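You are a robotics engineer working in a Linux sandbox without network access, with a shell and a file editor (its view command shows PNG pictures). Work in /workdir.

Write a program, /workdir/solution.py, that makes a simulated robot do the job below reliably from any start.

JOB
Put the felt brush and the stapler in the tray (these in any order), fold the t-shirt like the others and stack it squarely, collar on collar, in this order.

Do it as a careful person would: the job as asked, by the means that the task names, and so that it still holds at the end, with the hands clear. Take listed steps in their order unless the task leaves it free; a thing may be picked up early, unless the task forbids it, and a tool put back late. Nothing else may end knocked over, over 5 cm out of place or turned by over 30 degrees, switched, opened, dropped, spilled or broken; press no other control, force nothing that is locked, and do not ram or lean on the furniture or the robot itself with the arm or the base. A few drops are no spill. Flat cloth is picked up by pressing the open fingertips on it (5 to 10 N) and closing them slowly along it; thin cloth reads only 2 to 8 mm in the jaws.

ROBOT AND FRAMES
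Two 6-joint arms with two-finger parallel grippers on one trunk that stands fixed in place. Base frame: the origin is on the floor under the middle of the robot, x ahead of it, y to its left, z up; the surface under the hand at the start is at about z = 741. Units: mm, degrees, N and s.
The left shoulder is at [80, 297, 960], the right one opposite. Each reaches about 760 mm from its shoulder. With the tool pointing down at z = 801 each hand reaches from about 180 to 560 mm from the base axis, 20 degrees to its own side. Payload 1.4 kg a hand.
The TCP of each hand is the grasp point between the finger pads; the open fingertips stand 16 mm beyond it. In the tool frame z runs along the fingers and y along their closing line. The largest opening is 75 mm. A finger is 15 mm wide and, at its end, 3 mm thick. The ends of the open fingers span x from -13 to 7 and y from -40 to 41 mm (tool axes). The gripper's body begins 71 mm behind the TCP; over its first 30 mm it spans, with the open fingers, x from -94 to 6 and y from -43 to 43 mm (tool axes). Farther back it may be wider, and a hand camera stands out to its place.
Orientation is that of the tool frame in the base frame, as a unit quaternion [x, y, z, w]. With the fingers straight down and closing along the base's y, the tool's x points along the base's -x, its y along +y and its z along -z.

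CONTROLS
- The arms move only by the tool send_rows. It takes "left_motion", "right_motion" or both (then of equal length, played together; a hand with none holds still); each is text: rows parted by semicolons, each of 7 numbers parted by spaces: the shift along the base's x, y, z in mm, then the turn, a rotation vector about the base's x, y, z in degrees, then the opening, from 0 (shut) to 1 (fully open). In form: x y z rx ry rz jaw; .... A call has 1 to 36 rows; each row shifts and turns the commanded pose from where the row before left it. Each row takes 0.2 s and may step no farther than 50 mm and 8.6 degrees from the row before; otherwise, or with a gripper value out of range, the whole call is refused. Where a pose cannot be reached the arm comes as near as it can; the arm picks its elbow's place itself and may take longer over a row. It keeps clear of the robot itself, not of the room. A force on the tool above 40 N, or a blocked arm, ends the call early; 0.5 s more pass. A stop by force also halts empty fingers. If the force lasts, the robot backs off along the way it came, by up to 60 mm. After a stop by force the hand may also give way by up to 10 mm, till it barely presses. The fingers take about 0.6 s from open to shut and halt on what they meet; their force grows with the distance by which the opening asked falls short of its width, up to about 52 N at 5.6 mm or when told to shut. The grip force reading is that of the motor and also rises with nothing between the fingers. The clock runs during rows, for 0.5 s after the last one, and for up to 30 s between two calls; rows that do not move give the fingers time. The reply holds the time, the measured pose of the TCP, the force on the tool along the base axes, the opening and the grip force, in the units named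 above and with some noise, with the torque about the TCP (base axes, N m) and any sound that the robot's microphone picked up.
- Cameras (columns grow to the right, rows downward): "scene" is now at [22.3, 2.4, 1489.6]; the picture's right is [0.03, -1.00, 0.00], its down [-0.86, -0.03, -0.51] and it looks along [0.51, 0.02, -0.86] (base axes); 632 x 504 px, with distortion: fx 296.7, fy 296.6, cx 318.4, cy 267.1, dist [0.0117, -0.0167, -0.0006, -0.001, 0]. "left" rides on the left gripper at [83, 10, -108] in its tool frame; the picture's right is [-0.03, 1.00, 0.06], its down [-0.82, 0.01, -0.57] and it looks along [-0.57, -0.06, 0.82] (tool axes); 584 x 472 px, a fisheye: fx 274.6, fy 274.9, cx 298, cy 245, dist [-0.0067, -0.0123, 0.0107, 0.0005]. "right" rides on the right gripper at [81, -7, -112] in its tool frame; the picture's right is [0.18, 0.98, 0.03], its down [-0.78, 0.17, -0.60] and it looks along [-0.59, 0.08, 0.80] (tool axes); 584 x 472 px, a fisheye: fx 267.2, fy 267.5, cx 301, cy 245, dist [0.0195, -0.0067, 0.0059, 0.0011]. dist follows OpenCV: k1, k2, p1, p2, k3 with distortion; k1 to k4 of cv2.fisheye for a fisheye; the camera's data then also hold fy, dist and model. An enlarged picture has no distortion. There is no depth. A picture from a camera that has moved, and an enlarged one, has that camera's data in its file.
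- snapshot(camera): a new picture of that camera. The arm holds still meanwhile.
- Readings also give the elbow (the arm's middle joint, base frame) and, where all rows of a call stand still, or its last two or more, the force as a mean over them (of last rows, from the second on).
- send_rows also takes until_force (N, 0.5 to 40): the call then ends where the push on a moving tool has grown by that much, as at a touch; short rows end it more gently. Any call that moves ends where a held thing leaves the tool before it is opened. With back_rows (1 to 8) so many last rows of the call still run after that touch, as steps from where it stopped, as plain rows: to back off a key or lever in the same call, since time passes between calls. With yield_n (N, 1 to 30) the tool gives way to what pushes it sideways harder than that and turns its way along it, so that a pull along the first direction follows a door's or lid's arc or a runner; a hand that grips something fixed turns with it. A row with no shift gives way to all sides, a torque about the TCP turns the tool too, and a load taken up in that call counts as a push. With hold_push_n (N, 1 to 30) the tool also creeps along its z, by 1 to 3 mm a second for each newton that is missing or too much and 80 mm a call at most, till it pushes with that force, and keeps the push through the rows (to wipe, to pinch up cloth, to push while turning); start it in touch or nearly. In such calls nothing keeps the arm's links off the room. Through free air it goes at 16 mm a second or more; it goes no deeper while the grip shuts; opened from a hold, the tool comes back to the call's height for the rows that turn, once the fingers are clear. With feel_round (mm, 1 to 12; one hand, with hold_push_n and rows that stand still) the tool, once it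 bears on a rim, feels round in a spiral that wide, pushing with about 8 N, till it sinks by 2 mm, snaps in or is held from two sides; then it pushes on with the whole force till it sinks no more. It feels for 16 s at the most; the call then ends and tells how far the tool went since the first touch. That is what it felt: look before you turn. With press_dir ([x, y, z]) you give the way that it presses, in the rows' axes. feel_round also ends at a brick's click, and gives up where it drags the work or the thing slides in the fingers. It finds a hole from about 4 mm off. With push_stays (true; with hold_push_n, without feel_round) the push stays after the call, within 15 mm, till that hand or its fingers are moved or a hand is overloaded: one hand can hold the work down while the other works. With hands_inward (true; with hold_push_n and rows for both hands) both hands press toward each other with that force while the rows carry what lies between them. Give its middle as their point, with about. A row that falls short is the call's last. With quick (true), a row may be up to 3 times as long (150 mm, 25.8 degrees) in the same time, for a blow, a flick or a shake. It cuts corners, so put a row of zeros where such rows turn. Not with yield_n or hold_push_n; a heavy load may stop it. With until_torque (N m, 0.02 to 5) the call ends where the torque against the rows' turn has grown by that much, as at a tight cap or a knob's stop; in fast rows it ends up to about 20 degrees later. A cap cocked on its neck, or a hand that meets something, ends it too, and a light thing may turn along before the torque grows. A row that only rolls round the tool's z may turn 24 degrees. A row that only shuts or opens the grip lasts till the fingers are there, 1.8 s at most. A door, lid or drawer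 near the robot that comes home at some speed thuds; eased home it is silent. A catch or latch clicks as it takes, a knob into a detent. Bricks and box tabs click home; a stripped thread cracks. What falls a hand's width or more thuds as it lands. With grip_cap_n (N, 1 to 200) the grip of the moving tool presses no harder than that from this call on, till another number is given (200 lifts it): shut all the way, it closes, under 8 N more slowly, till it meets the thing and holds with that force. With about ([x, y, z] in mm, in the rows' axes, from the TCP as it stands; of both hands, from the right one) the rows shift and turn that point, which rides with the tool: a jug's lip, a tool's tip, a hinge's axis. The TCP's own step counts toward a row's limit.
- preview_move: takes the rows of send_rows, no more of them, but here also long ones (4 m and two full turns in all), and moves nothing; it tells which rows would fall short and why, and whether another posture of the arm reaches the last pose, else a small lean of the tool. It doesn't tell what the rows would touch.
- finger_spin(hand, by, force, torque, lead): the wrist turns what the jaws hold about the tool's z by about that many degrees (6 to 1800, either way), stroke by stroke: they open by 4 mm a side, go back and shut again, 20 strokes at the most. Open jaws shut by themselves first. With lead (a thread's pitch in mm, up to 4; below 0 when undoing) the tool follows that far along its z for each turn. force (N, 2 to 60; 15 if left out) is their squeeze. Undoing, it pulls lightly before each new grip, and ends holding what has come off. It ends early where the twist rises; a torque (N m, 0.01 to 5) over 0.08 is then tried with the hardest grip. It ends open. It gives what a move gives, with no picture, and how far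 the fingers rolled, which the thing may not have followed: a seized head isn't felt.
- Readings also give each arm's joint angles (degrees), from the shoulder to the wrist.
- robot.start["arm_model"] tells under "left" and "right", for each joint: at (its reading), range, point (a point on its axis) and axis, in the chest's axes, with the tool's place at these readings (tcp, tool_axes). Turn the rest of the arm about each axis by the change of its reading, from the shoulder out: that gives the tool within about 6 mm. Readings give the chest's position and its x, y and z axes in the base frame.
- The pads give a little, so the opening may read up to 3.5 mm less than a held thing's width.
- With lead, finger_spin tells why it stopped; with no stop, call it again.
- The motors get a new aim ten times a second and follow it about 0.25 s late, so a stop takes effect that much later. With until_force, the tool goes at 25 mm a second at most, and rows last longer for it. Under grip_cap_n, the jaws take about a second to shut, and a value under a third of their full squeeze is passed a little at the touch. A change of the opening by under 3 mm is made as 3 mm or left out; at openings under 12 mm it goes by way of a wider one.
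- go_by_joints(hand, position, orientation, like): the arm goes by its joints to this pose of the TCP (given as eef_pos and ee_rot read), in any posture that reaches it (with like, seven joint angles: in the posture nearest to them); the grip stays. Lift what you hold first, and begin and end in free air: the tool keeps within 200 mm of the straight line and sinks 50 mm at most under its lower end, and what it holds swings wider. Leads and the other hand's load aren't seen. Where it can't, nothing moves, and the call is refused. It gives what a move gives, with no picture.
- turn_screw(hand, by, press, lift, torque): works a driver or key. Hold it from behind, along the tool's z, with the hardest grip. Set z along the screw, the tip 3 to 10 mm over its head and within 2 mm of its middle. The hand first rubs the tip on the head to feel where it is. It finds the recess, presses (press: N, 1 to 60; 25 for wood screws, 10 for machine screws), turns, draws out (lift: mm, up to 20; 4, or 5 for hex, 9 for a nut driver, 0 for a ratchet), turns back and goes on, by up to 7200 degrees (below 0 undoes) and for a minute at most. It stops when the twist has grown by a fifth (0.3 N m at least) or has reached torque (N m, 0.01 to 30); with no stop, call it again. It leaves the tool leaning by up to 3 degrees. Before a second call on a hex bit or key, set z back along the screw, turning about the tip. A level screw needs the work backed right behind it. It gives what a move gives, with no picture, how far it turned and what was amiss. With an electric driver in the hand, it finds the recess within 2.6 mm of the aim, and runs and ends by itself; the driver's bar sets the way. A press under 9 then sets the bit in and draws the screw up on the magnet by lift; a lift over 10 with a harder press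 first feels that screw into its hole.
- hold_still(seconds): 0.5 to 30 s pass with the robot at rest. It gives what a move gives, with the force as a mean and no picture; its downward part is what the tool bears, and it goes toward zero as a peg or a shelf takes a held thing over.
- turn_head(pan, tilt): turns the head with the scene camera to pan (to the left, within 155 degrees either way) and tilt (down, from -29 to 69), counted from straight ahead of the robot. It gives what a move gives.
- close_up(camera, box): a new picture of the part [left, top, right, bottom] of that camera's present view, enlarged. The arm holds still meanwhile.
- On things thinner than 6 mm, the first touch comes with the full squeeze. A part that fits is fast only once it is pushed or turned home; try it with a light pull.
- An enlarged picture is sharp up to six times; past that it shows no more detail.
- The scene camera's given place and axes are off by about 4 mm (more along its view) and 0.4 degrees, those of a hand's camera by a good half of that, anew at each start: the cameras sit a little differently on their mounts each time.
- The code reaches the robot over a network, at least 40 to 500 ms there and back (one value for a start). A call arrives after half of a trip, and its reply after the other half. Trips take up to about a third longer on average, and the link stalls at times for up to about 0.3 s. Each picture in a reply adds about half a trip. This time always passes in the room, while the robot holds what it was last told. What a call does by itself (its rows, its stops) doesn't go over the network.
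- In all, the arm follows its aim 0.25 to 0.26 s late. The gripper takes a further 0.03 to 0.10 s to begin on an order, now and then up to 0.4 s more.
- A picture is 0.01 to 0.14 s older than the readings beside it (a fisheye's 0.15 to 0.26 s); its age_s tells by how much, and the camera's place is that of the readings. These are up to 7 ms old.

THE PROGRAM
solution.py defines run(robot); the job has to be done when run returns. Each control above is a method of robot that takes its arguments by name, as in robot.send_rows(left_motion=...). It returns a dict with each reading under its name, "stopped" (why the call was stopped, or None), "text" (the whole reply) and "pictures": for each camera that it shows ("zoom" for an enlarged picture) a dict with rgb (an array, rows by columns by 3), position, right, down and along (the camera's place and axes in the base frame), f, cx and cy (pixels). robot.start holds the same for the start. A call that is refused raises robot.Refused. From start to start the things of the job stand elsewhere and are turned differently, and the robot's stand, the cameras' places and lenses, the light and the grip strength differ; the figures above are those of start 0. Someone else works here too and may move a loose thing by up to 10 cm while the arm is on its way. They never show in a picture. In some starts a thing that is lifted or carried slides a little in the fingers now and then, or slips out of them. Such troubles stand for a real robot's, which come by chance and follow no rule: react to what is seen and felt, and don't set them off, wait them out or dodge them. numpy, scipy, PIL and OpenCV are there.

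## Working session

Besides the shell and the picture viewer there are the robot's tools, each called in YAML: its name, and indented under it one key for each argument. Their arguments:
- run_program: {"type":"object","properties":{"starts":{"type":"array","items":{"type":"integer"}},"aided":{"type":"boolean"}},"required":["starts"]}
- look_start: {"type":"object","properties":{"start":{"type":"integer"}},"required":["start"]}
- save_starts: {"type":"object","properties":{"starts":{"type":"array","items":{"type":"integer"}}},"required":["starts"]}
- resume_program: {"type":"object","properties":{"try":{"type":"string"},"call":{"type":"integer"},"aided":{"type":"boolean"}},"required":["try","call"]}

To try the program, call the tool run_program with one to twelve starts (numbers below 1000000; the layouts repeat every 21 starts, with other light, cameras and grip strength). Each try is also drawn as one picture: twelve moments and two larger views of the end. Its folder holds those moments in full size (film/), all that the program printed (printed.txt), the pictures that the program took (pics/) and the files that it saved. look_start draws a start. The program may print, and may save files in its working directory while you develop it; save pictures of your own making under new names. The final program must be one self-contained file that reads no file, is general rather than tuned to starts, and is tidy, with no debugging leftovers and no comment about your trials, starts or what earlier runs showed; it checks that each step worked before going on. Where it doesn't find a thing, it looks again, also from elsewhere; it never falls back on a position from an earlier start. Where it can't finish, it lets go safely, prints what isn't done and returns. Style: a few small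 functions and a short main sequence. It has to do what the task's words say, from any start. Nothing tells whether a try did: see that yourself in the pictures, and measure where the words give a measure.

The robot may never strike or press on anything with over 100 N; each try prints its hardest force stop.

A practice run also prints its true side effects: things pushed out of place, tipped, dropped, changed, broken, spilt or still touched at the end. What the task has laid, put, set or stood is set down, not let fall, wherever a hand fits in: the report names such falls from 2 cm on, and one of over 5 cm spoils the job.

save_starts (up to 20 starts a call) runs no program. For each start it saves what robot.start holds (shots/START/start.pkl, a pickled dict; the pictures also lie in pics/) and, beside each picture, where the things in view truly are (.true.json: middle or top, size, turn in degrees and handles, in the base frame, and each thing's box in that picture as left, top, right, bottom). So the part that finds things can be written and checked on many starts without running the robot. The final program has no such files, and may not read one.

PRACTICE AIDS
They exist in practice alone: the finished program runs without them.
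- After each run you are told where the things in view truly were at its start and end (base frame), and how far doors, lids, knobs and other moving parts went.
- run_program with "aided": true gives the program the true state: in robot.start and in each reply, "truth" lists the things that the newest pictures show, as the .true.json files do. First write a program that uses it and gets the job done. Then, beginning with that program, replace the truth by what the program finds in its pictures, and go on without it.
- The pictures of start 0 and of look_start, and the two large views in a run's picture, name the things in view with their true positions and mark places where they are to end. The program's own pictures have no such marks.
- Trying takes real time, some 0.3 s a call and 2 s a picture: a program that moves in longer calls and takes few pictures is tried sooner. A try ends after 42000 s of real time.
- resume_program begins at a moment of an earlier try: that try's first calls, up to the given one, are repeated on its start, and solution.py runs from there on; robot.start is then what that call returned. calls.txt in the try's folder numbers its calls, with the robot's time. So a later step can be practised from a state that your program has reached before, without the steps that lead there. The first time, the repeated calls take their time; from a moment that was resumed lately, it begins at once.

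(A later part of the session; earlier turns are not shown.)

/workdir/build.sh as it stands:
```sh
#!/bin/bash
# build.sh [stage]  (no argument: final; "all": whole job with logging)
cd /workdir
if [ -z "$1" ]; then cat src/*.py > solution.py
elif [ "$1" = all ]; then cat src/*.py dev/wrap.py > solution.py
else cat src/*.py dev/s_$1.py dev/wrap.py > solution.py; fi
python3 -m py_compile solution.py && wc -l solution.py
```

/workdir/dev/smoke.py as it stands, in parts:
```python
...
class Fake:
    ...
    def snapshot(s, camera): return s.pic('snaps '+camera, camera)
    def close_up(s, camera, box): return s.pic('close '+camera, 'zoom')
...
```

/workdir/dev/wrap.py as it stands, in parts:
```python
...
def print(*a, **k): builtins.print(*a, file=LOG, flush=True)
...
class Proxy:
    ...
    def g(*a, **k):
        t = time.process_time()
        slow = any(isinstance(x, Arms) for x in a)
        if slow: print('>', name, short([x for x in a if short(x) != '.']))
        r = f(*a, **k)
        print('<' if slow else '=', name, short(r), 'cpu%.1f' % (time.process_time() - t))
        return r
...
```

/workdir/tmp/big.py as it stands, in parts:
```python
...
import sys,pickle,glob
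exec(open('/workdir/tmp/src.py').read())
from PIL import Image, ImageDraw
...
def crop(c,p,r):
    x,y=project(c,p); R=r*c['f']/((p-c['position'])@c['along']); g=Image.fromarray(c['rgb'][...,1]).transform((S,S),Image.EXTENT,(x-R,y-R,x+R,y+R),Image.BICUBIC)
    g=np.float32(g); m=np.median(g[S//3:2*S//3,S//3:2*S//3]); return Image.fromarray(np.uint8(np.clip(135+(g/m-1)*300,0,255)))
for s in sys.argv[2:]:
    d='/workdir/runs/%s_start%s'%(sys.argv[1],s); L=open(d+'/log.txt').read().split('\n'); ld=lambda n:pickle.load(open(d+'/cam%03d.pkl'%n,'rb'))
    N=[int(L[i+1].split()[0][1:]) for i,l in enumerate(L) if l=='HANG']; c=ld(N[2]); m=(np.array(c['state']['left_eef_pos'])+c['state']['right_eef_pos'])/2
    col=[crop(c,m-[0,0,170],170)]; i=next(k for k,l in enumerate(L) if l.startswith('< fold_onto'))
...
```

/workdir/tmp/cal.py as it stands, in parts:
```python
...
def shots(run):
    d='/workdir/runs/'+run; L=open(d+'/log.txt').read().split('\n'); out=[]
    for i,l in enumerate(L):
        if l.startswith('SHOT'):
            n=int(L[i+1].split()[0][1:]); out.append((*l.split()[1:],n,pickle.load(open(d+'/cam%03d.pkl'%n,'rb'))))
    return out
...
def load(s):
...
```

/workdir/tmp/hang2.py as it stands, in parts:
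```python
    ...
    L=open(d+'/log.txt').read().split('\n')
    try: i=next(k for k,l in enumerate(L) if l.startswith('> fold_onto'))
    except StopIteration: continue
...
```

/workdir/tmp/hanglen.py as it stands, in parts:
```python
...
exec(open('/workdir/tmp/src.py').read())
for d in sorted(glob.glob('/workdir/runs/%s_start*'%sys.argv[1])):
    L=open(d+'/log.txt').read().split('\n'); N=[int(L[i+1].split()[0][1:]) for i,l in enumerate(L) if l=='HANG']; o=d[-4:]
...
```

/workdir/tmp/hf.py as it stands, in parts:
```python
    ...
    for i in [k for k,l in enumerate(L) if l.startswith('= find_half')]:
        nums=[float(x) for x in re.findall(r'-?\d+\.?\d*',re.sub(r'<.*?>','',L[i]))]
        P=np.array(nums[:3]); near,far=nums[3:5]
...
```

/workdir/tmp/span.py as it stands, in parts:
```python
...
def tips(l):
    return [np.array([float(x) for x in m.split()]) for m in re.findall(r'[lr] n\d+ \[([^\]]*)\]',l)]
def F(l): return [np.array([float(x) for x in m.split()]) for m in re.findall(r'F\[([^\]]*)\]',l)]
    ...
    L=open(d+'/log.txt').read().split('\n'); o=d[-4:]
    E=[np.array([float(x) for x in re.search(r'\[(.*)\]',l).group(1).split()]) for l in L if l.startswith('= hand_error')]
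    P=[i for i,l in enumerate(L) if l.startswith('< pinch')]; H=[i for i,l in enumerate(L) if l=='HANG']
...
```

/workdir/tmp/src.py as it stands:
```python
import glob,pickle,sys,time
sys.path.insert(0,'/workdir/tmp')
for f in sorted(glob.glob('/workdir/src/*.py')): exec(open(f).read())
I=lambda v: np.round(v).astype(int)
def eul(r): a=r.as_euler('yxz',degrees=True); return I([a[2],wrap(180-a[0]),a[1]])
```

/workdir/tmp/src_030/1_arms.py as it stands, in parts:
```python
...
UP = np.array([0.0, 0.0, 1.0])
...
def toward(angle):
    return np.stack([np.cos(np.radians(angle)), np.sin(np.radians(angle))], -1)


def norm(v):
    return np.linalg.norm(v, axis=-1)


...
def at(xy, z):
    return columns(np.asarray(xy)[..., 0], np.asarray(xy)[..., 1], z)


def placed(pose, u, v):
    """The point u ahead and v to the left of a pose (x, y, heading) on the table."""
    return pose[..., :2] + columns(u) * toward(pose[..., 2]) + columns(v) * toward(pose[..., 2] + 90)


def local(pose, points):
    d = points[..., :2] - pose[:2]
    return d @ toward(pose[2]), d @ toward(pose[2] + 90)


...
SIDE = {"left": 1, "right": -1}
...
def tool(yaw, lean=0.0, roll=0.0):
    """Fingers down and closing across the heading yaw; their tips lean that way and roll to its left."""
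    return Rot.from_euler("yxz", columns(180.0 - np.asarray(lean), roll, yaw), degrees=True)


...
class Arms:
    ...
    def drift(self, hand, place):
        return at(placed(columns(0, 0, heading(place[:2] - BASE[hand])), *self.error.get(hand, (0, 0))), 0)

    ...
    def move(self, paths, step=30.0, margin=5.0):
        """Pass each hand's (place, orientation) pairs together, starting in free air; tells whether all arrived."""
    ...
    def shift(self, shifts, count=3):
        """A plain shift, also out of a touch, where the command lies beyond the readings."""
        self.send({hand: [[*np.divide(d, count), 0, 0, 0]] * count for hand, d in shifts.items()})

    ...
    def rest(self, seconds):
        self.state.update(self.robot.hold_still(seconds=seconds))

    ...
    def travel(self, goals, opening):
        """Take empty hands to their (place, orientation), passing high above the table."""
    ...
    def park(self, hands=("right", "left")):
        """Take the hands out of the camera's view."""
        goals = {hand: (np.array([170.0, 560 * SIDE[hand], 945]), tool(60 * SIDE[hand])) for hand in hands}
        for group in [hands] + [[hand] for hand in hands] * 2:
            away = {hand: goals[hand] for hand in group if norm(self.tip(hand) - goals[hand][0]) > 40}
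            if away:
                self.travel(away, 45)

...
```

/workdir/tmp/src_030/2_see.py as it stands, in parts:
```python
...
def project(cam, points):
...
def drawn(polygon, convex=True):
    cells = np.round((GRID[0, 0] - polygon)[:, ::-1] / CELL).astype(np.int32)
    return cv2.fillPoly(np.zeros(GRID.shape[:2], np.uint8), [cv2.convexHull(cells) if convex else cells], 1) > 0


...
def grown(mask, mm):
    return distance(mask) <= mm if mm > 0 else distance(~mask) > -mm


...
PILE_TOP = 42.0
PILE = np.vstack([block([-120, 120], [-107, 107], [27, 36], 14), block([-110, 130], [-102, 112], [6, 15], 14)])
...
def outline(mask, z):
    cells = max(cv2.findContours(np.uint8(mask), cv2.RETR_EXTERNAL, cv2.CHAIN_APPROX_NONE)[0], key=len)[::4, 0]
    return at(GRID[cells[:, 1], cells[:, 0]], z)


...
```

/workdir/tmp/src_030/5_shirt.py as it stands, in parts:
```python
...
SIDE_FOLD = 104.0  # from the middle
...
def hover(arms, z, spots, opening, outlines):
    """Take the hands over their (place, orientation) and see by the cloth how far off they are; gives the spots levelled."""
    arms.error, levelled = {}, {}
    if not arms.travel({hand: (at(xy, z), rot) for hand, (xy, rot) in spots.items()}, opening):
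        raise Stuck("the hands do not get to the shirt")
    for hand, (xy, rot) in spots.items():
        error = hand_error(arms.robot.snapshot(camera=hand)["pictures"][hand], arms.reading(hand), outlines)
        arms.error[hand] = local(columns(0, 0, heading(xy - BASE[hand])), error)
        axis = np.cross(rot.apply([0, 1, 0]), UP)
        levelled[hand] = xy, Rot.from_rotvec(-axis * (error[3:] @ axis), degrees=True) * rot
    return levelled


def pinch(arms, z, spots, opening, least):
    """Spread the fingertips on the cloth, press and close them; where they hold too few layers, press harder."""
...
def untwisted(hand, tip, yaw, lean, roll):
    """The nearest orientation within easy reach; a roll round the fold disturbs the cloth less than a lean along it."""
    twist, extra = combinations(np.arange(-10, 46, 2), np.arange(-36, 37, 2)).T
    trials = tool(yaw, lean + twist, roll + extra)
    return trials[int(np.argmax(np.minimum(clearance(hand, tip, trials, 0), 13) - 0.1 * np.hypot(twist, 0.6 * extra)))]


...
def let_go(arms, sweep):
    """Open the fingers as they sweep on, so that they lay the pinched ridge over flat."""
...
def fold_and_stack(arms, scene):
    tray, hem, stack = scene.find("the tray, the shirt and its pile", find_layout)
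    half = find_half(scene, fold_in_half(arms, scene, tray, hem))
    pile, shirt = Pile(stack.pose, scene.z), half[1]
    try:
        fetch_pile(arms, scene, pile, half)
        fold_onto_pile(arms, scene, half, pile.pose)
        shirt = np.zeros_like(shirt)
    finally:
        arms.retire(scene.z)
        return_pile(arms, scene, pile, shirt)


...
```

View /workdir/tmp/a.png

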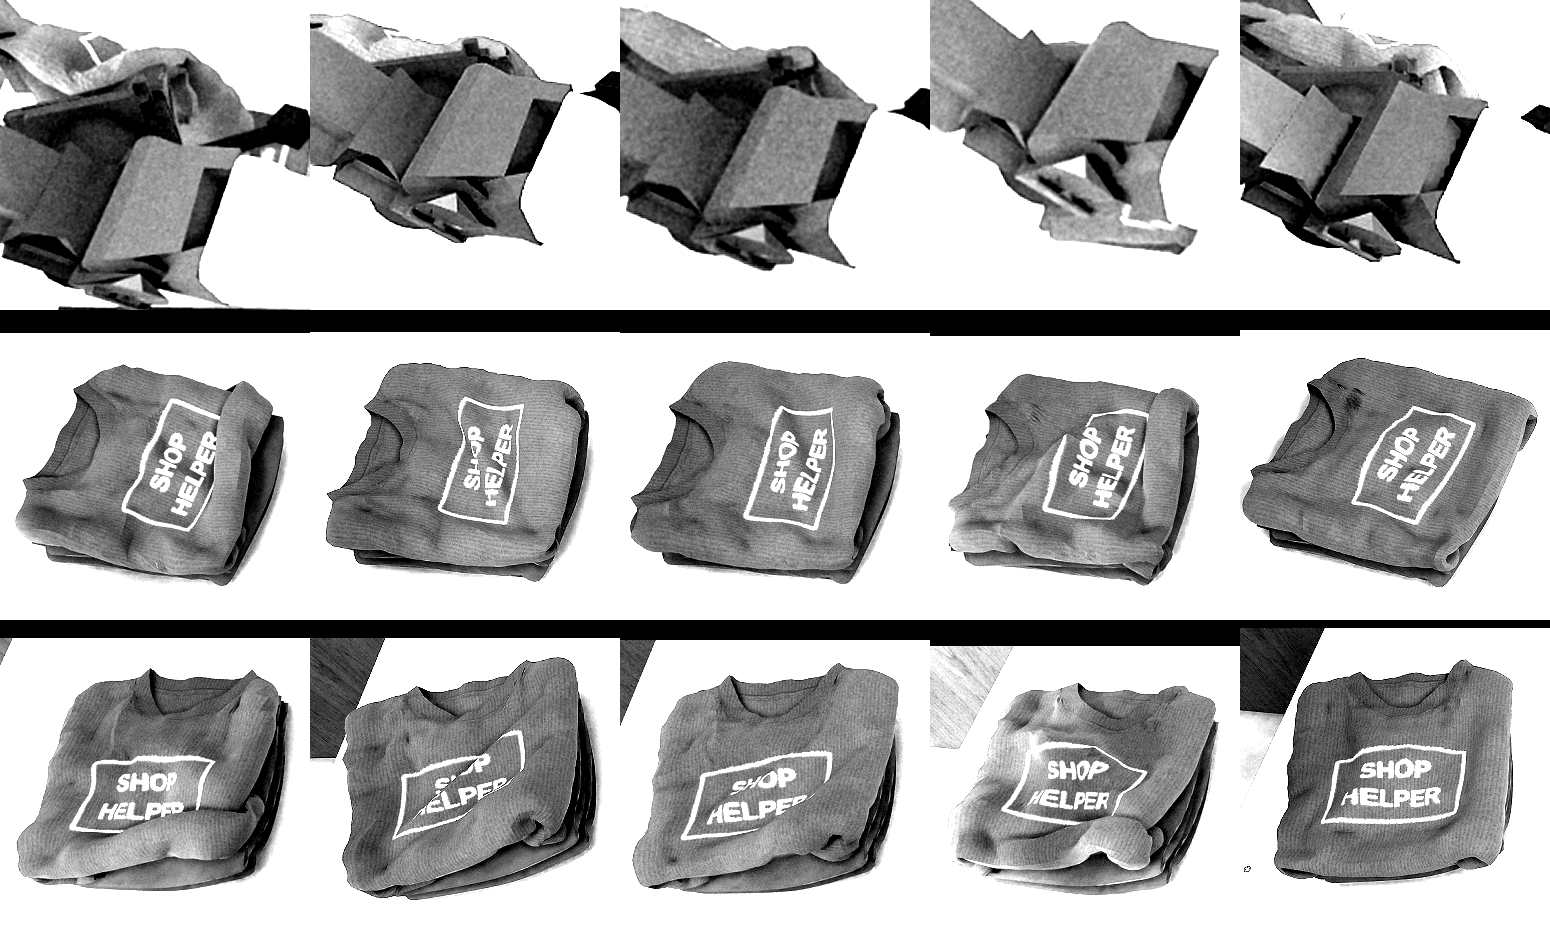

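```bash
cd /workdir && cat > dev/s_curl.py <<'E'


def fold_onto_pile(arms, scene, half, pile):
    chest, mask, (near, far) = half
    along, lean = {"right": near + 20, "left": near + 178}, {"right": 29, "left": -5}
    goal = at(placed(pile, 8 - (near + far) / 2, -6), pile[2])
    layers = [outline(grown(drawn(placed(pile, *PILE[PILE[:, 2] == z, :2].T)), -7), scene.z + z) for z in np.unique(PILE[:, 2])]
    hover(arms, scene.z + PILE_TOP + 72, {hand: (placed(goal, u, 45), tool(goal[2], lean[hand], -20)) for hand, u in along.items()}, 60, layers)
    error_over_pile = arms.error
    spots = {hand: (placed(chest, u, SIDE_FOLD), tool(chest[2], lean[hand])) for hand, u in along.items()}
    spots = hover(arms, scene.z + 37, spots, 60, [outline(mask, scene.z + z) for z in (4, 12)])
    pinch(arms, scene.z + 5, spots, 60, {"left": 4.7, "right": 2.5})
    arms.error = error_over_pile
    top = scene.z + PILE_TOP

    def go(name, line, tilt=0, taut=0, rest=0):
        paths = {hand: [(at(placed(pose, u + du + (taut - 2) * SIDE[hand], v), top + height + (tilt - 3) * SIDE[hand]), pose[2], lean[hand], -roll)
                        for pose, du, v, height, roll in line] for hand, u in along.items()}
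        paths = {hand: [(p, untwisted(hand, p - arms.drift(hand, p), *angles)) for p, *angles in path] for hand, path in paths.items()}
        arms.move(paths, 26)
        if rest: arms.rest(rest)
        print('SHOT', name); arms.robot.snapshot(camera='right')

    go('low', [(chest, 0, 40, 110, 10)])
    go('hang', [(chest, 0, 30, 360, 45), (goal, 0, 80, 345, 55)], rest=1)
    go('turn', [(goal, 0, -128, 191, 42)])
    go('back', [(goal, 0, -88, 198, 40), (goal, 0, -36, 153, 28)])
    go('laid', [(goal, 0, 45, 72, 20), (goal, 0, 94, 30, 20)])
    print('SHOT first'); scene.close_up(pile, 200)
    go('hang2', [(goal, 0, 20, 140, 28), (goal, 0, 0, 250, 42), (goal, -35, 80, 345, 55)], rest=0.5)
    go('tilt', [(goal, -35, 80, 345, 55)], tilt=20)
    go('taut', [(goal, -35, 80, 345, 55)], taut=12)
    go('turn2', [(goal, 0, -128, 191, 42)], taut=8)
    go('laid2', [(goal, 0, -88, 198, 40), (goal, 0, -36, 153, 28), (goal, 0, 45, 72, 20), (goal, 0, 94, 30, 20)], taut=8)
    let_go(arms, at(30 * toward(pile[2] + 90), 18))
    print('SHOT second'); scene.close_up(pile, 200)
    arms.error = error_over_pile
    hold, stroke = tool(pile[2], -22, -10), tool(pile[2], 22, -15)
    arms.travel({'left': (at(placed(pile, 62, -32), top + 50), hold), 'right': (at(placed(pile, -25, -36), top + 60), stroke)}, 60)
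    arms.move({'left': [(at(placed(pile, 62, -32), top + 16), hold)], 'right': [(at(placed(pile, -25, -36), top + 24), stroke)]}, 15)
    arms.move({'right': [(at(placed(pile, -125, -42), top + 20), stroke), (at(placed(pile, -150, -42), top + 45), stroke)]}, 15)
    arms.shift({'left': 70 * UP, 'right': 50 * UP})
    arms.error = {}
    arms.park()
    print('SHOT stroked'); scene.close_up(pile, 200)


def return_pile(*a): pass
E
./build.sh curl && python3 dev/smoke.py 027_start274 | tail -3
```

```text
1107 solution.py
< fetch_pile None cpu2.5
< fold_onto_pile None cpu0.9
< return_pile None cpu0.0
```

run_program:
  starts: [191,329,198,299,300,235,346,355]
  aided: true

```text
start 191: the program ran to its end; ended at 308 s after 160 calls; force stops 0; side effects: shop pile was pushed out of place; picture: runs/031_start191/film.png
truly, at the start (base frame, mm): felt brush middle [531.0, -294.0, 765.0], turned 9.0 degrees; tray top [347.0, -273.0, 753.0], turned 87.0 degrees; stapler middle [674.0, 476.0, 764.0], turned 3.0 degrees; t-shirt middle [471.0, 135.0, 751.0], its own corners (two of the hem, then the upper outer ends) [[213.0, 314.0, 750.0], [214.0, -48.0, 750.0], [516.0, -34.0, 767.0], [600.0, 406.0, 750.0]], the middle of its top edge [694.0, 130.0, 750.0], 99% lying open; folded t-shirt middle [333.0, 468.0, 779.0], turned -82.0 degrees; folded t-shirt middle [344.0, 479.0, 759.0], turned -84.0 degrees; tray middle [347.0, -273.0, 763.0], turned -93.0 degrees
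truly, at the end (base frame, mm): felt brush middle [356.0, -298.0, 771.0], turned -1.0 degrees; tray top [347.0, -273.0, 753.0], turned 87.0 degrees; stapler middle [349.0, -241.0, 769.0], turned -1.0 degrees; t-shirt middle [375.0, 245.0, 800.0], its own corners (two of the hem, then the upper outer ends) [[395.0, 347.0, 791.0], [459.0, 342.0, 791.0], [351.0, 265.0, 791.0], [415.0, 280.0, 795.0]], the middle of its top edge [410.0, 349.0, 798.0], 28% lying open; tray middle [347.0, -273.0, 763.0], turned -93.0 degrees; stapler arm middle [350.0, -241.0, 795.0], turned to -0.0 degrees (shut 0.0, open 9.0); folded t-shirt middle [383.0, 280.0, 779.0], turned -12.0 degrees; folded t-shirt middle [388.0, 288.0, 759.0], turned -14.0 degrees
truly, parts that move: stapler arm turns from 0 (shut) to 9 (open) degrees: -0 at the start, -0 to -0 on the way, -0 at the end

start 329: the program ran to its end; ended at 315 s after 172 calls; force stops 0; side effects: shop pile was pushed out of place; picture: runs/031_start329/film.png
truly, at the start (base frame, mm): felt brush middle [513.0, -377.0, 754.0], turned -51.0 degrees; tray top [288.0, -357.0, 742.0], turned 76.0 degrees; stapler middle [782.0, 330.0, 754.0], turned -162.0 degrees; t-shirt middle [487.0, 31.0, 739.0], its own corners (two of the hem, then the upper outer ends) [[249.0, 241.0, 739.0], [208.0, -121.0, 740.0], [582.0, -256.0, 740.0], [644.0, 290.0, 740.0]], the middle of its top edge [709.0, 6.0, 739.0], 100% lying open; tray middle [288.0, -357.0, 751.0], turned -104.0 degrees
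truly, at the end (base frame, mm): felt brush middle [292.0, -386.0, 759.0], turned -13.0 degrees; tray top [288.0, -357.0, 742.0], turned 76.0 degrees; stapler middle [300.0, -333.0, 759.0], turned 167.0 degrees; t-shirt middle [428.0, 196.0, 790.0], its own corners (two of the hem, then the upper outer ends) [[451.0, 299.0, 780.0], [491.0, 274.0, 780.0], [386.0, 200.0, 779.0], [470.0, 247.0, 790.0]], the middle of its top edge [477.0, 312.0, 783.0], 24% lying open; stapler arm middle [298.0, -332.0, 785.0], turned to -0.0 degrees (shut 0.0, open 9.0); tray middle [288.0, -357.0, 751.0], turned -104.0 degrees
truly, parts that move: stapler arm turns from 0 (shut) to 9 (open) degrees: -0 at the start, -0 to -0 on the way, -0 at the end

start 198: the program ran to its end; ended at 340 s after 163 calls; force stops 0; side effects: shop pile was pushed out of place; picture: runs/031_start198/film.png
truly, at the start (base frame, mm): felt brush middle [551.0, -324.0, 750.0], turned 50.0 degrees; tray top [355.0, -290.0, 738.0], turned 86.0 degrees; stapler middle [675.0, 454.0, 749.0], turned 138.0 degrees; t-shirt middle [469.0, 120.0, 736.0], its own corners (two of the hem, then the upper outer ends) [[210.0, 284.0, 735.0], [220.0, -76.0, 736.0], [500.0, 38.0, 752.0], [592.0, 387.0, 734.0]], the middle of its top edge [696.0, 117.0, 735.0], 95% lying open; folded t-shirt middle [398.0, 513.0, 764.0], turned -70.0 degrees; folded t-shirt middle [406.0, 526.0, 744.0], turned -73.0 degrees; tray middle [355.0, -290.0, 747.0], turned -94.0 degrees
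truly, at the end (base frame, mm): felt brush middle [364.0, -316.0, 755.0], turned -4.0 degrees; tray top [355.0, -291.0, 738.0], turned 86.0 degrees; stapler middle [355.0, -261.0, 754.0], turned 178.0 degrees; t-shirt middle [424.0, 215.0, 786.0], its own corners (two of the hem, then the upper outer ends) [[419.0, 337.0, 776.0], [466.0, 299.0, 776.0], [400.0, 217.0, 779.0], [454.0, 265.0, 779.0]], the middle of its top edge [454.0, 323.0, 782.0], 26% lying open; tray middle [355.0, -291.0, 747.0], turned -94.0 degrees; stapler arm middle [354.0, -261.0, 779.0], turned to -0.0 degrees (shut 0.0, open 9.0); folded t-shirt middle [429.0, 268.0, 764.0], turned -9.0 degrees; folded t-shirt middle [434.0, 277.0, 744.0], turned -11.0 degrees
truly, parts that move: stapler arm turns from 0 (shut) to 9 (open) degrees: -0 at the start, -0 to -0 on the way, -0 at the end

start 299: the program ran to its end; ended at 319 s after 149 calls; force stops 0; side effects: shop pile was pushed out of place; picture: runs/031_start299/film.png
truly, at the start (base frame, mm): felt brush middle [533.0, -296.0, 756.0], turned -78.0 degrees; tray top [371.0, -302.0, 745.0], turned 96.0 degrees; stapler middle [663.0, 438.0, 756.0], turned -123.0 degrees; t-shirt middle [480.0, 82.0, 742.0], its own corners (two of the hem, then the upper outer ends) [[220.0, 258.0, 741.0], [225.0, -106.0, 741.0], [553.0, -114.0, 757.0], [606.0, 353.0, 741.0]], the middle of its top edge [704.0, 79.0, 741.0], 100% lying open; folded t-shirt middle [369.0, 466.0, 770.0], turned -79.0 degrees; folded t-shirt middle [380.0, 479.0, 750.0], turned -82.0 degrees; tray middle [371.0, -302.0, 754.0], turned -84.0 degrees
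truly, at the end (base frame, mm): felt brush middle [390.0, -319.0, 761.0], turned 9.0 degrees; tray top [371.0, -302.0, 745.0], turned 97.0 degrees; stapler middle [368.0, -275.0, 762.0], turned -172.0 degrees; t-shirt middle [403.0, 217.0, 791.0], its own corners (two of the hem, then the upper outer ends) [[404.0, 351.0, 782.0], [456.0, 321.0, 782.0], [382.0, 255.0, 782.0], [428.0, 277.0, 793.0]], the middle of its top edge [430.0, 274.0, 808.0], 22% lying open; stapler arm middle [366.0, -275.0, 788.0], turned to -0.0 degrees (shut 0.0, open 9.0); tray middle [371.0, -302.0, 754.0], turned -83.0 degrees; folded t-shirt middle [413.0, 276.0, 770.0], turned -12.0 degrees; folded t-shirt middle [418.0, 285.0, 750.0], turned -14.0 degrees
truly, parts that move: stapler arm turns from 0 (shut) to 9 (open) degrees: -0 at the start, -0 to -0 on the way, -0 at the end

start 300: the program ran to its end; ended at 317 s after 151 calls; force stops 0; side effects: shop pile was pushed out of place; picture: runs/031_start300/film.png
truly, at the start (base frame, mm): felt brush middle [582.0, -325.0, 762.0], turned -147.0 degrees; tray top [299.0, -313.0, 748.0], turned 87.0 degrees; stapler middle [679.0, 411.0, 759.0], turned 176.0 degrees; t-shirt middle [435.0, 77.0, 747.0], its own corners (two of the hem, then the upper outer ends) [[178.0, 264.0, 745.0], [179.0, -100.0, 746.0], [567.0, -188.0, 745.0], [539.0, 217.0, 765.0]], the middle of its top edge [660.0, 87.0, 745.0], 97% lying open; folded t-shirt middle [405.0, 501.0, 775.0], turned -93.0 degrees; folded t-shirt middle [414.0, 501.0, 754.0], turned -96.0 degrees; tray middle [299.0, -313.0, 757.0], turned -93.0 degrees
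truly, at the end (base frame, mm): felt brush middle [304.0, -342.0, 766.0], turned -178.0 degrees; tray top [299.0, -313.0, 748.0], turned 87.0 degrees; stapler middle [306.0, -284.0, 764.0], turned -177.0 degrees; t-shirt middle [402.0, 233.0, 795.0], its own corners (two of the hem, then the upper outer ends) [[413.0, 355.0, 786.0], [461.0, 319.0, 787.0], [361.0, 219.0, 786.0], [443.0, 271.0, 792.0]], the middle of its top edge [444.0, 354.0, 791.0], 28% lying open; tray middle [299.0, -313.0, 757.0], turned -93.0 degrees; stapler arm middle [305.0, -285.0, 788.0], turned to -0.0 degrees (shut 0.0, open 9.0); folded t-shirt middle [407.0, 255.0, 775.0], turned -12.0 degrees; folded t-shirt middle [411.0, 264.0, 754.0], turned -15.0 degrees
truly, parts that move: stapler arm turns from 0 (shut) to 9 (open) degrees: -0 at the start, -0 to -0 on the way, -0 at the end

start 235: the program ran to its end; ended at 321 s after 154 calls; force stops 0; side effects: shop pile was pushed out of place; picture: runs/031_start235/film.png
truly, at the start (base frame, mm): felt brush middle [629.0, -444.0, 754.0], turned -163.0 degrees; tray top [278.0, -442.0, 742.0], turned 97.0 degrees; stapler middle [701.0, 285.0, 753.0], turned -154.0 degrees; t-shirt middle [455.0, -59.0, 741.0], its own corners (two of the hem, then the upper outer ends) [[226.0, 151.0, 739.0], [185.0, -212.0, 740.0], [564.0, -340.0, 742.0], [625.0, 191.0, 741.0]], the middle of its top edge [538.0, -72.0, 743.0], 88% lying open; tray middle [278.0, -442.0, 751.0], turned -83.0 degrees; folded t-shirt middle [416.0, 357.0, 768.0], turned -82.0 degrees; folded t-shirt middle [428.0, 369.0, 747.0], turned -84.0 degrees
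truly, at the end (base frame, mm): felt brush middle [301.0, -458.0, 758.0], turned -168.0 degrees; tray top [278.0, -442.0, 742.0], turned 97.0 degrees; stapler middle [293.0, -409.0, 758.0], turned -173.0 degrees; t-shirt middle [427.0, 222.0, 789.0], its own corners (two of the hem, then the upper outer ends) [[432.0, 351.0, 780.0], [471.0, 301.0, 780.0], [395.0, 226.0, 780.0], [461.0, 257.0, 790.0]], the middle of its top edge [475.0, 335.0, 784.0], 29% lying open; stapler arm middle [291.0, -409.0, 783.0], turned to -0.0 degrees (shut 0.0, open 9.0); tray middle [278.0, -442.0, 751.0], turned -83.0 degrees; folded t-shirt middle [430.0, 241.0, 768.0], turned -17.0 degrees
truly, parts that move: stapler arm turns from 0 (shut) to 9 (open) degrees: -0 at the start, -0 to -0 on the way, -0 at the end

start 346: the program ran to its end; ended at 290 s after 153 calls; force stops 0; side effects: shop pile was pushed out of place; picture: runs/031_start346/film.png
truly, at the start (base frame, mm): felt brush middle [543.0, -346.0, 757.0], turned 172.0 degrees; tray top [339.0, -413.0, 745.0], turned 88.0 degrees; stapler middle [739.0, 298.0, 756.0], turned -154.0 degrees; t-shirt middle [489.0, -9.0, 742.0], its own corners (two of the hem, then the upper outer ends) [[236.0, 182.0, 741.0], [223.0, -182.0, 743.0], [606.0, -288.0, 742.0], [625.0, 261.0, 742.0]], the middle of its top edge [713.0, -17.0, 741.0], 100% lying open; tray middle [339.0, -413.0, 755.0], turned -92.0 degrees; folded t-shirt middle [414.0, 384.0, 771.0], turned -87.0 degrees; folded t-shirt middle [427.0, 391.0, 750.0], turned -90.0 degrees
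truly, at the end (base frame, mm): felt brush middle [345.0, -444.0, 762.0], turned -180.0 degrees; tray top [339.0, -413.0, 745.0], turned 88.0 degrees; stapler middle [348.0, -390.0, 761.0], turned 179.0 degrees; t-shirt middle [427.0, 242.0, 792.0], its own corners (two of the hem, then the upper outer ends) [[391.0, 379.0, 783.0], [424.0, 283.0, 783.0], [399.0, 240.0, 782.0], [443.0, 281.0, 792.0]], the middle of its top edge [473.0, 366.0, 783.0], 32% lying open; stapler arm middle [346.0, -390.0, 787.0], turned to -0.0 degrees (shut 0.0, open 9.0); tray middle [339.0, -413.0, 755.0], turned -92.0 degrees
truly, parts that move: stapler arm turns from 0 (shut) to 9 (open) degrees: -0 at the start, -0 to -0 on the way, -0 at the end

start 355: the program ran to its end; ended at 316 s after 163 calls; force stops 1, the hardest at 40 N; side effects: shop pile was pushed out of place; picture: runs/031_start355/film.png
truly, at the start (base frame, mm): felt brush middle [597.0, -273.0, 757.0], turned 92.0 degrees; tray top [294.0, -349.0, 745.0], turned 103.0 degrees; stapler middle [512.0, 428.0, 756.0], turned -79.0 degrees; t-shirt middle [436.0, 59.0, 744.0], its own corners (two of the hem, then the upper outer ends) [[367.0, 157.0, 759.0], [172.0, -119.0, 745.0], [560.0, -211.0, 742.0], [554.0, 338.0, 743.0]], the middle of its top edge [654.0, 64.0, 742.0], 95% lying open; folded t-shirt middle [321.0, 465.0, 771.0], turned -90.0 degrees; folded t-shirt middle [330.0, 467.0, 750.0], turned -93.0 degrees; stapler arm middle [512.0, 427.0, 781.0], turned to -0.0 degrees (shut 0.0, open 9.0); tray middle [294.0, -349.0, 754.0], turned -77.0 degrees
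truly, at the end (base frame, mm): felt brush middle [310.0, -379.0, 762.0], turned 16.0 degrees; tray top [294.0, -349.0, 745.0], turned 103.0 degrees; stapler middle [290.0, -328.0, 761.0], turned -166.0 degrees; t-shirt middle [370.0, 225.0, 794.0], its own corners (two of the hem, then the upper outer ends) [[409.0, 316.0, 783.0], [421.0, 305.0, 783.0], [344.0, 246.0, 783.0], [417.0, 253.0, 793.0]], the middle of its top edge [437.0, 333.0, 783.0], 26% lying open; stapler arm middle [288.0, -329.0, 786.0], turned to -0.0 degrees (shut 0.0, open 9.0); tray middle [294.0, -349.0, 754.0], turned -77.0 degrees; folded t-shirt middle [385.0, 247.0, 771.0], turned -23.0 degrees; folded t-shirt middle [383.0, 256.0, 750.0], turned -25.0 degrees
truly, parts that move: stapler arm turns from 0 (shut) to 9 (open) degrees: -0 at the start, -0 to -0 on the way, -0 at the end
```

```bash
cd /workdir && cat > tmp/shots.py <<'E'
"""shots.py RUN names(,) starts... : rows = names, cols = starts"""
import sys,pickle,glob
exec(open('/workdir/tmp/src.py').read())
from PIL import Image, ImageDraw
names=sys.argv[2].split(','); st=sys.argv[3:]; S=1560//len(st); S=min(S,390); W=Image.new('L',(S*len(st),S*len(names)))
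for k,s in enumerate(st):
    d='/workdir/runs/%s_start%s'%(sys.argv[1],s); L=open(d+'/log.txt').read().split('\n')
    P=np.array([float(x) for x in re.findall(r'\[([^\]]*)\]',next(l for l in L if l.startswith('> fold_onto')))[-1].split()]); z=float(re.findall(r'[\d.]+',next(l for l in L if l.startswith('> pinch')))[0])
    for j,n in enumerate(names):
        if 'SHOT '+n not in L: continue
        c=pickle.load(open(d+'/cam%03d.pkl'%int(L[L.index('SHOT '+n)+1].split()[0][1:]),'rb'))
        if c.get('model')=='fisheye':
            t=np.array(c['state']['right_eef_pos']); aim=at(t[:2]+40*toward(P[2]),(t[2]+z+45)/2)-c['position']; 
            a=t-c['position']; b=at(placed(P,-60,local(P,t)[1]*(t[2]>z+300)-60*(t[2]<z+300)),z+45)-c['position']; aim=a/norm(a)+b/norm(b); aim/=norm(aim)
            r=np.cross(aim,UP); r/=norm(r); dn=np.cross(aim,r); x,y=np.meshgrid(*[np.linspace(-.75,.75,S)]*2)
            pts=c['position']+100*(aim+x[...,None]*r+y[...,None]*dn)
        else:
            u,v=np.meshgrid(np.linspace(160,-180,S),np.linspace(170,-170,S),indexing='ij'); pts=at(placed(P,u,v),z+55)
        uv=project(c,pts).astype(np.float32); J=np.float32(cv2.remap(c['rgb'],uv[...,0],uv[...,1],cv2.INTER_LINEAR)); g=J[...,1]
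        teal=(g>J[...,0]*1.15+3); m=np.median(g[teal]) if teal.sum()>200 else 90
        i=Image.fromarray(np.uint8(np.clip(135+(g/m-1)*(170 if c.get('model')=='fisheye' else 280),0,255))); ImageDraw.Draw(i).text((3,S-12),s+n,fill=0); W.paste(i,(S*k,S*j))
W.save('/workdir/tmp/a.png')
E
python3 tmp/shots.py 031 first,second,stroked 191 329 198 299 300 235 346 355; cp tmp/a.png tmp/b.png; python3 tmp/shots.py 031 hang,turn,back,tilt,taut 191 329 198 299 300 235 346 355
```

```text
(no output)
```

View /workdir/tmp/b.png

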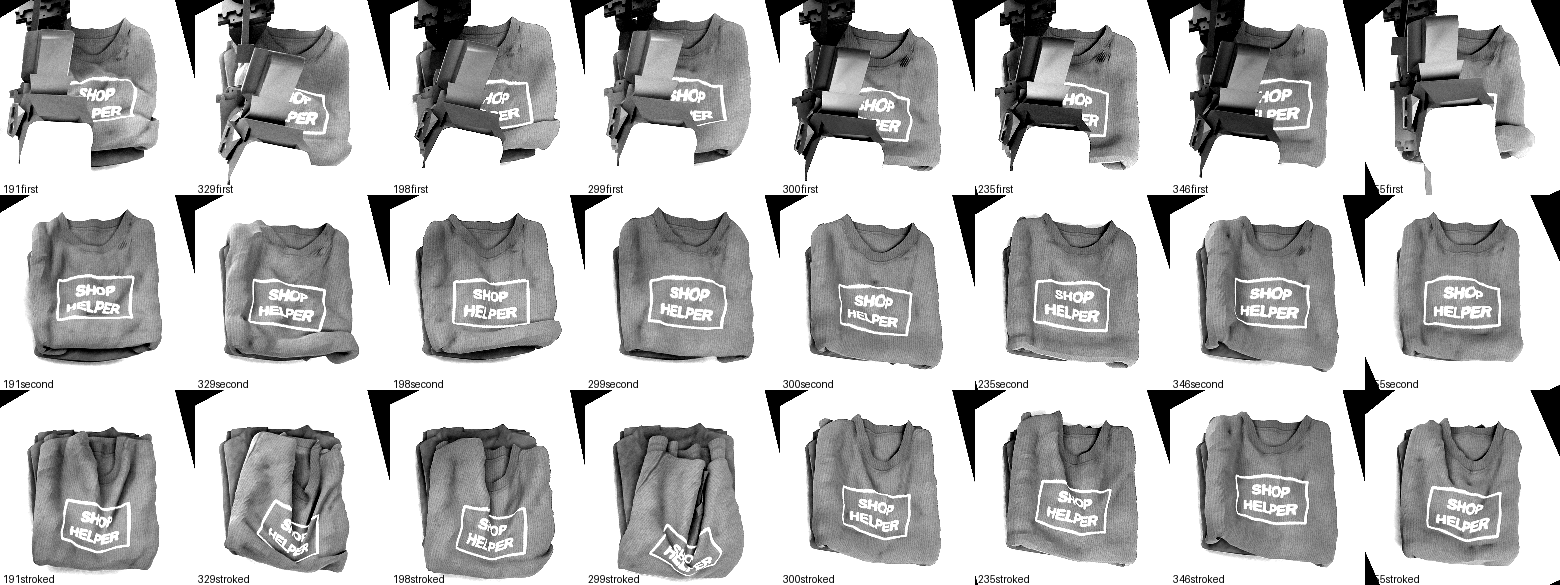

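View /workdir/tmp/a.png

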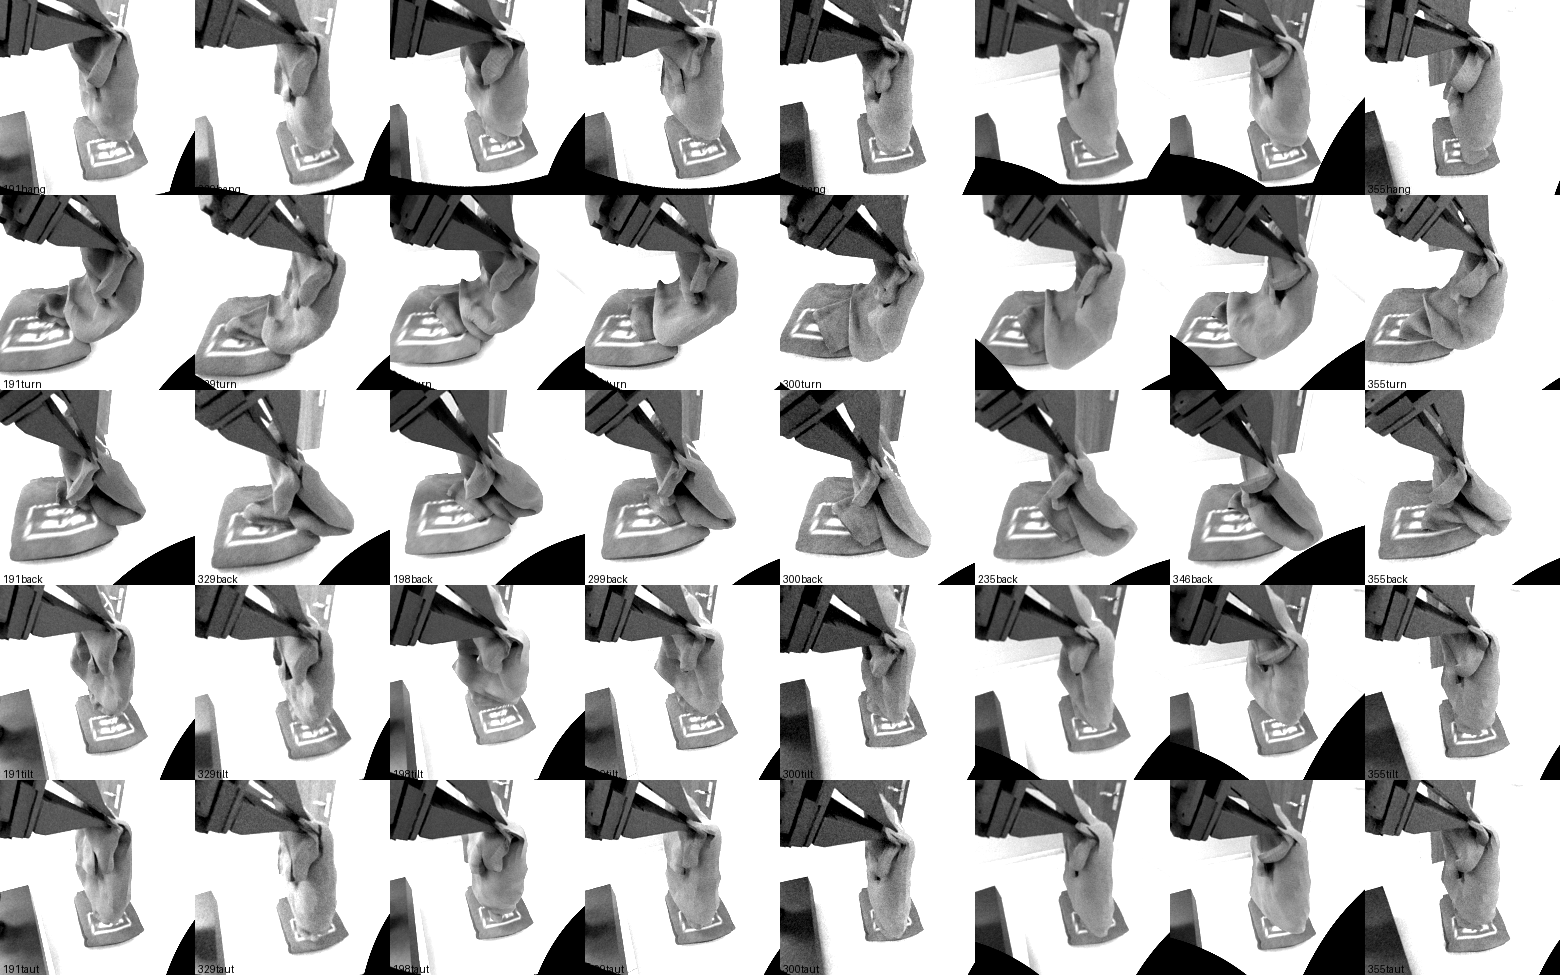

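```bash
cd /workdir
python3 tmp/shots.py 031 low,turn2,laid2 198 329 235 300
```

```text
(no output)
```

View /workdir/tmp/a.png

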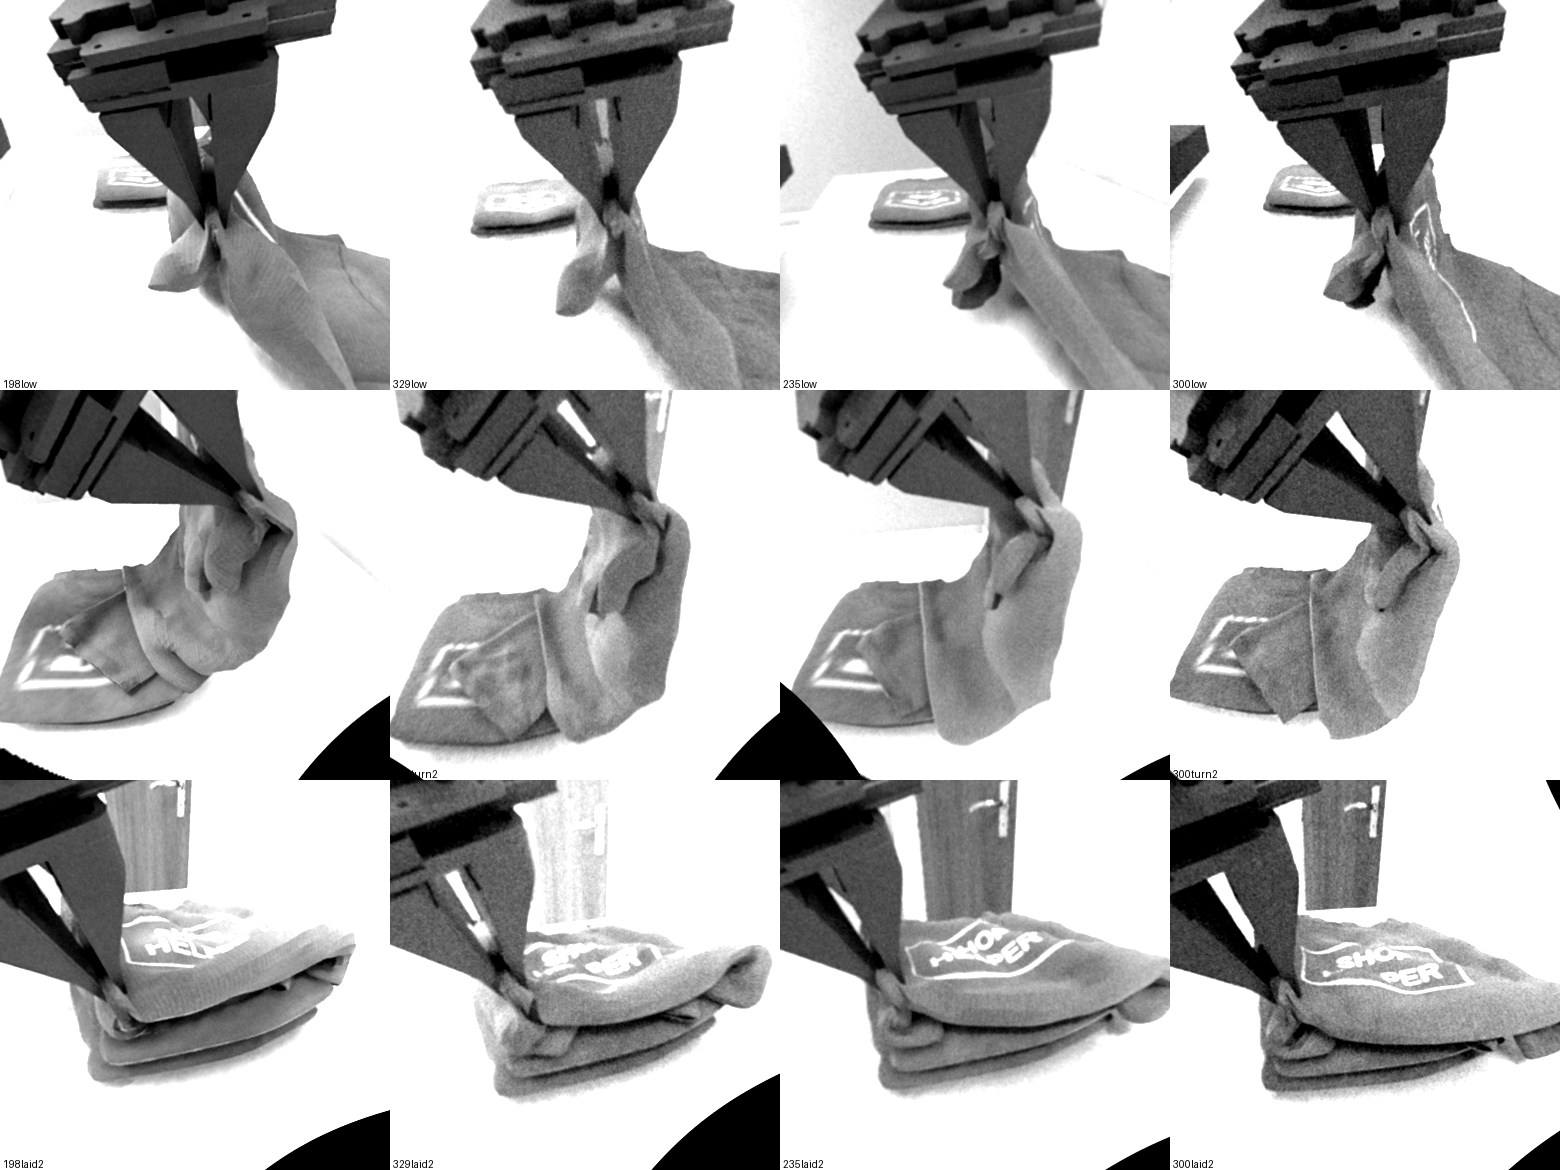

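```bash
cd /workdir; cat > tmp/inset.py <<'E'
"""inset.py RUN: where the right hand pinches in the last fold (u from the crease, by readings + hand error)"""
import sys,glob,pickle
exec(open('/workdir/tmp/src.py').read())
def tip(l,h): 
    m=re.search(h+r' n\d+ \[([^\]]*)\] R\((\S+),(\S+),(\S+)\) F\[([^\]]*)\]',l); return m and (np.array([float(x) for x in m.group(1).split()]),float(m.group(3)),m.group(5).split()[2])
for r in sys.argv[1:]:
  for d in sorted(glob.glob('/workdir/runs/%s_start*'%r)):
    L=open(d+'/log.txt').read().split('\n')
    E=[np.array([float(x) for x in re.search(r'\[(.*)\]',l).group(1).split()]) for l in L if l.startswith('= hand_error')]
    i=next(k for k,l in enumerate(L) if l.startswith('= find_half')); nums=[float(x) for x in re.findall(r'-?\d+\.?\d*',re.sub(r'<.*?>','',L[i]))]; P=np.array(nums[:3]); near=nums[3]
    a=[k for k,l in enumerate(L) if l.startswith('> pinch')][1]; b=[k for k,l in enumerate(L) if l.startswith('< pinch')][1]
    T=[t for t in (tip(l,'r') for l in L[a:b]) if t]
    print(d[-12:],'near',near,'u',*['%d'%(local(P,t[0]+E[4][:3])[0]-near) for t in T],'| lean',*['%d'%t[1] for t in T],'true%+d'%(-E[4][3:5]@toward(P[2]+90)),'| dz %d'%E[4][2],re.findall(r'w[\d.]+',L[b-1]))
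E
python3 tmp/inset.py 027 030 031
```

```text
027_start189 near -83.5 u 28 28 35 17 | lean 31 31 33 29 true-3 | dz -5 ['w6.0', 'w6.2']
027_start198 near -75.3 u 24 25 33 19 | lean 30 30 32 29 true-2 | dz -5 ['w5.5', 'w6.2']
027_start218 near -77.1 u 24 24 24 32 20 | lean 30 30 30 32 29 true-4 | dz -4 ['w5.9', 'w6.3']
027_start227 near -96.2 u 22 23 25 31 19 | lean 30 30 30 32 29 true-2 | dz 0 ['w6.5', 'w4.6']
027_start243 near -97.7 u 34 34 37 17 | lean 32 32 32 28 true-4 | dz -6 ['w6.1', 'w4.2']
027_start274 near -89.1 u 22 26 36 22 | lean 30 31 33 30 true+0 | dz -2 ['w5.1', 'w6.3']
027_start300 near -75.9 u 21 26 36 22 | lean 29 30 32 29 true+2 | dz 0 ['w6.2', 'w5.0']
027_start329 near -86.4 u 21 25 36 20 | lean 30 31 33 29 true+1 | dz 0 ['w6.0', 'w5.5']
027_start346 near -94.4 u 21 25 26 36 21 | lean 29 30 31 33 30 true+0 | dz 2 ['w5.3', 'w6.5']
027_start351 near -83.0 u 25 26 36 18 | lean 30 31 33 30 true-4 | dz -2 ['w6.0', 'w6.6']
027_start352 near -85.2 u 25 25 34 18 | lean 30 31 32 29 true-5 | dz -7 ['w5.9', 'w5.0']
027_start355 near -88.5 u 21 23 24 33 18 | lean 30 30 30 32 29 true-2 | dz -1 ['w6.3', 'w6.1']
030_start191 near -80.3 u 24 24 25 25 35 17 | lean 30 30 30 31 33 29 true-3 | dz -4 ['w5.2', 'w5.2']
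030_start198 near -87.3 u 22 22 23 23 33 18 | lean 30 30 30 30 32 29 true-5 | dz -1 ['w7.7', 'w6.6']
030_start217 near -91.8 u 23 23 26 37 19 | lean 30 30 30 33 29 true+0 | dz -1 ['w5.2', 'w6.0']
030_start218 near -83.5 u 22 22 22 22 33 21 | lean 30 30 30 30 32 29 true-7 | dz -5 ['w5.2', 'w6.3']
030_start227 near -93.0 u 20 21 23 24 32 18 | lean 29 30 30 30 32 29 true-3 | dz 0 ['w5.4', 'w4.8']
030_start235 near -85.4 u 21 21 24 28 36 21 | lean 29 30 30 31 33 29 true+0 | dz 0 ['w7.6', 'w6.5']
030_start243 near -97.2 u 30 30 30 36 18 | lean 31 31 31 32 29 true-5 | dz -9 ['w5.3', 'w5.6']
030_start299 near -75.4 u 25 25 26 34 19 | lean 31 31 31 33 29 true-3 | dz -4 ['w5.3', 'w5.0']
030_start300 near -66.8 u 22 22 27 36 19 | lean 29 29 30 33 29 true+0 | dz 1 ['w5.4', 'w6.1']
030_start329 near -90.3 u 22 22 26 37 20 | lean 30 30 31 33 30 true+1 | dz 0 ['w5.1', 'w5.2']
030_start346 near -89.5 u 19 19 22 25 34 20 | lean 29 29 30 31 33 30 true+0 | dz 1 ['w5.9', 'w6.5']
030_start355 near -86.4 u 25 25 26 36 22 | lean 30 30 31 33 30 true-1 | dz -1 ['w6.3', 'w5.1']
031_start191 near -80.9 u 24 23 25 26 35 19 | lean 30 30 31 31 33 30 true-2 | dz -5 ['w6.0', 'w5.0']
031_start198 near -80.1 u 23 23 24 32 19 | lean 30 30 30 31 29 true-2 | dz -1 ['w5.0', 'w6.6']
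031_start235 near -85.5 u 22 22 25 34 20 | lean 30 30 31 33 29 true+0 | dz 0 ['w6.5', 'w6.1']
031_start299 near -77.6 u 24 24 26 35 21 | lean 30 30 31 32 29 true-2 | dz -4 ['w4.8', 'w6.2']
031_start300 near -78.1 u 22 22 26 36 22 | lean 30 30 31 33 30 true-2 | dz 0 ['w6.1', 'w6.5']
031_start329 near -89.7 u 24 24 26 36 21 | lean 30 30 30 33 29 true+2 | dz 1 ['w5.1', 'w7.0']
031_start346 near -87.9 u 22 22 24 34 19 | lean 30 30 30 32 29 true+0 | dz 1 ['w5.6', 'w7.4']
031_start355 near -88.9 u 22 22 23 33 20 | lean 30 30 30 32 29 true-2 | dz -3 ['w4.9', 'w4.9']
```

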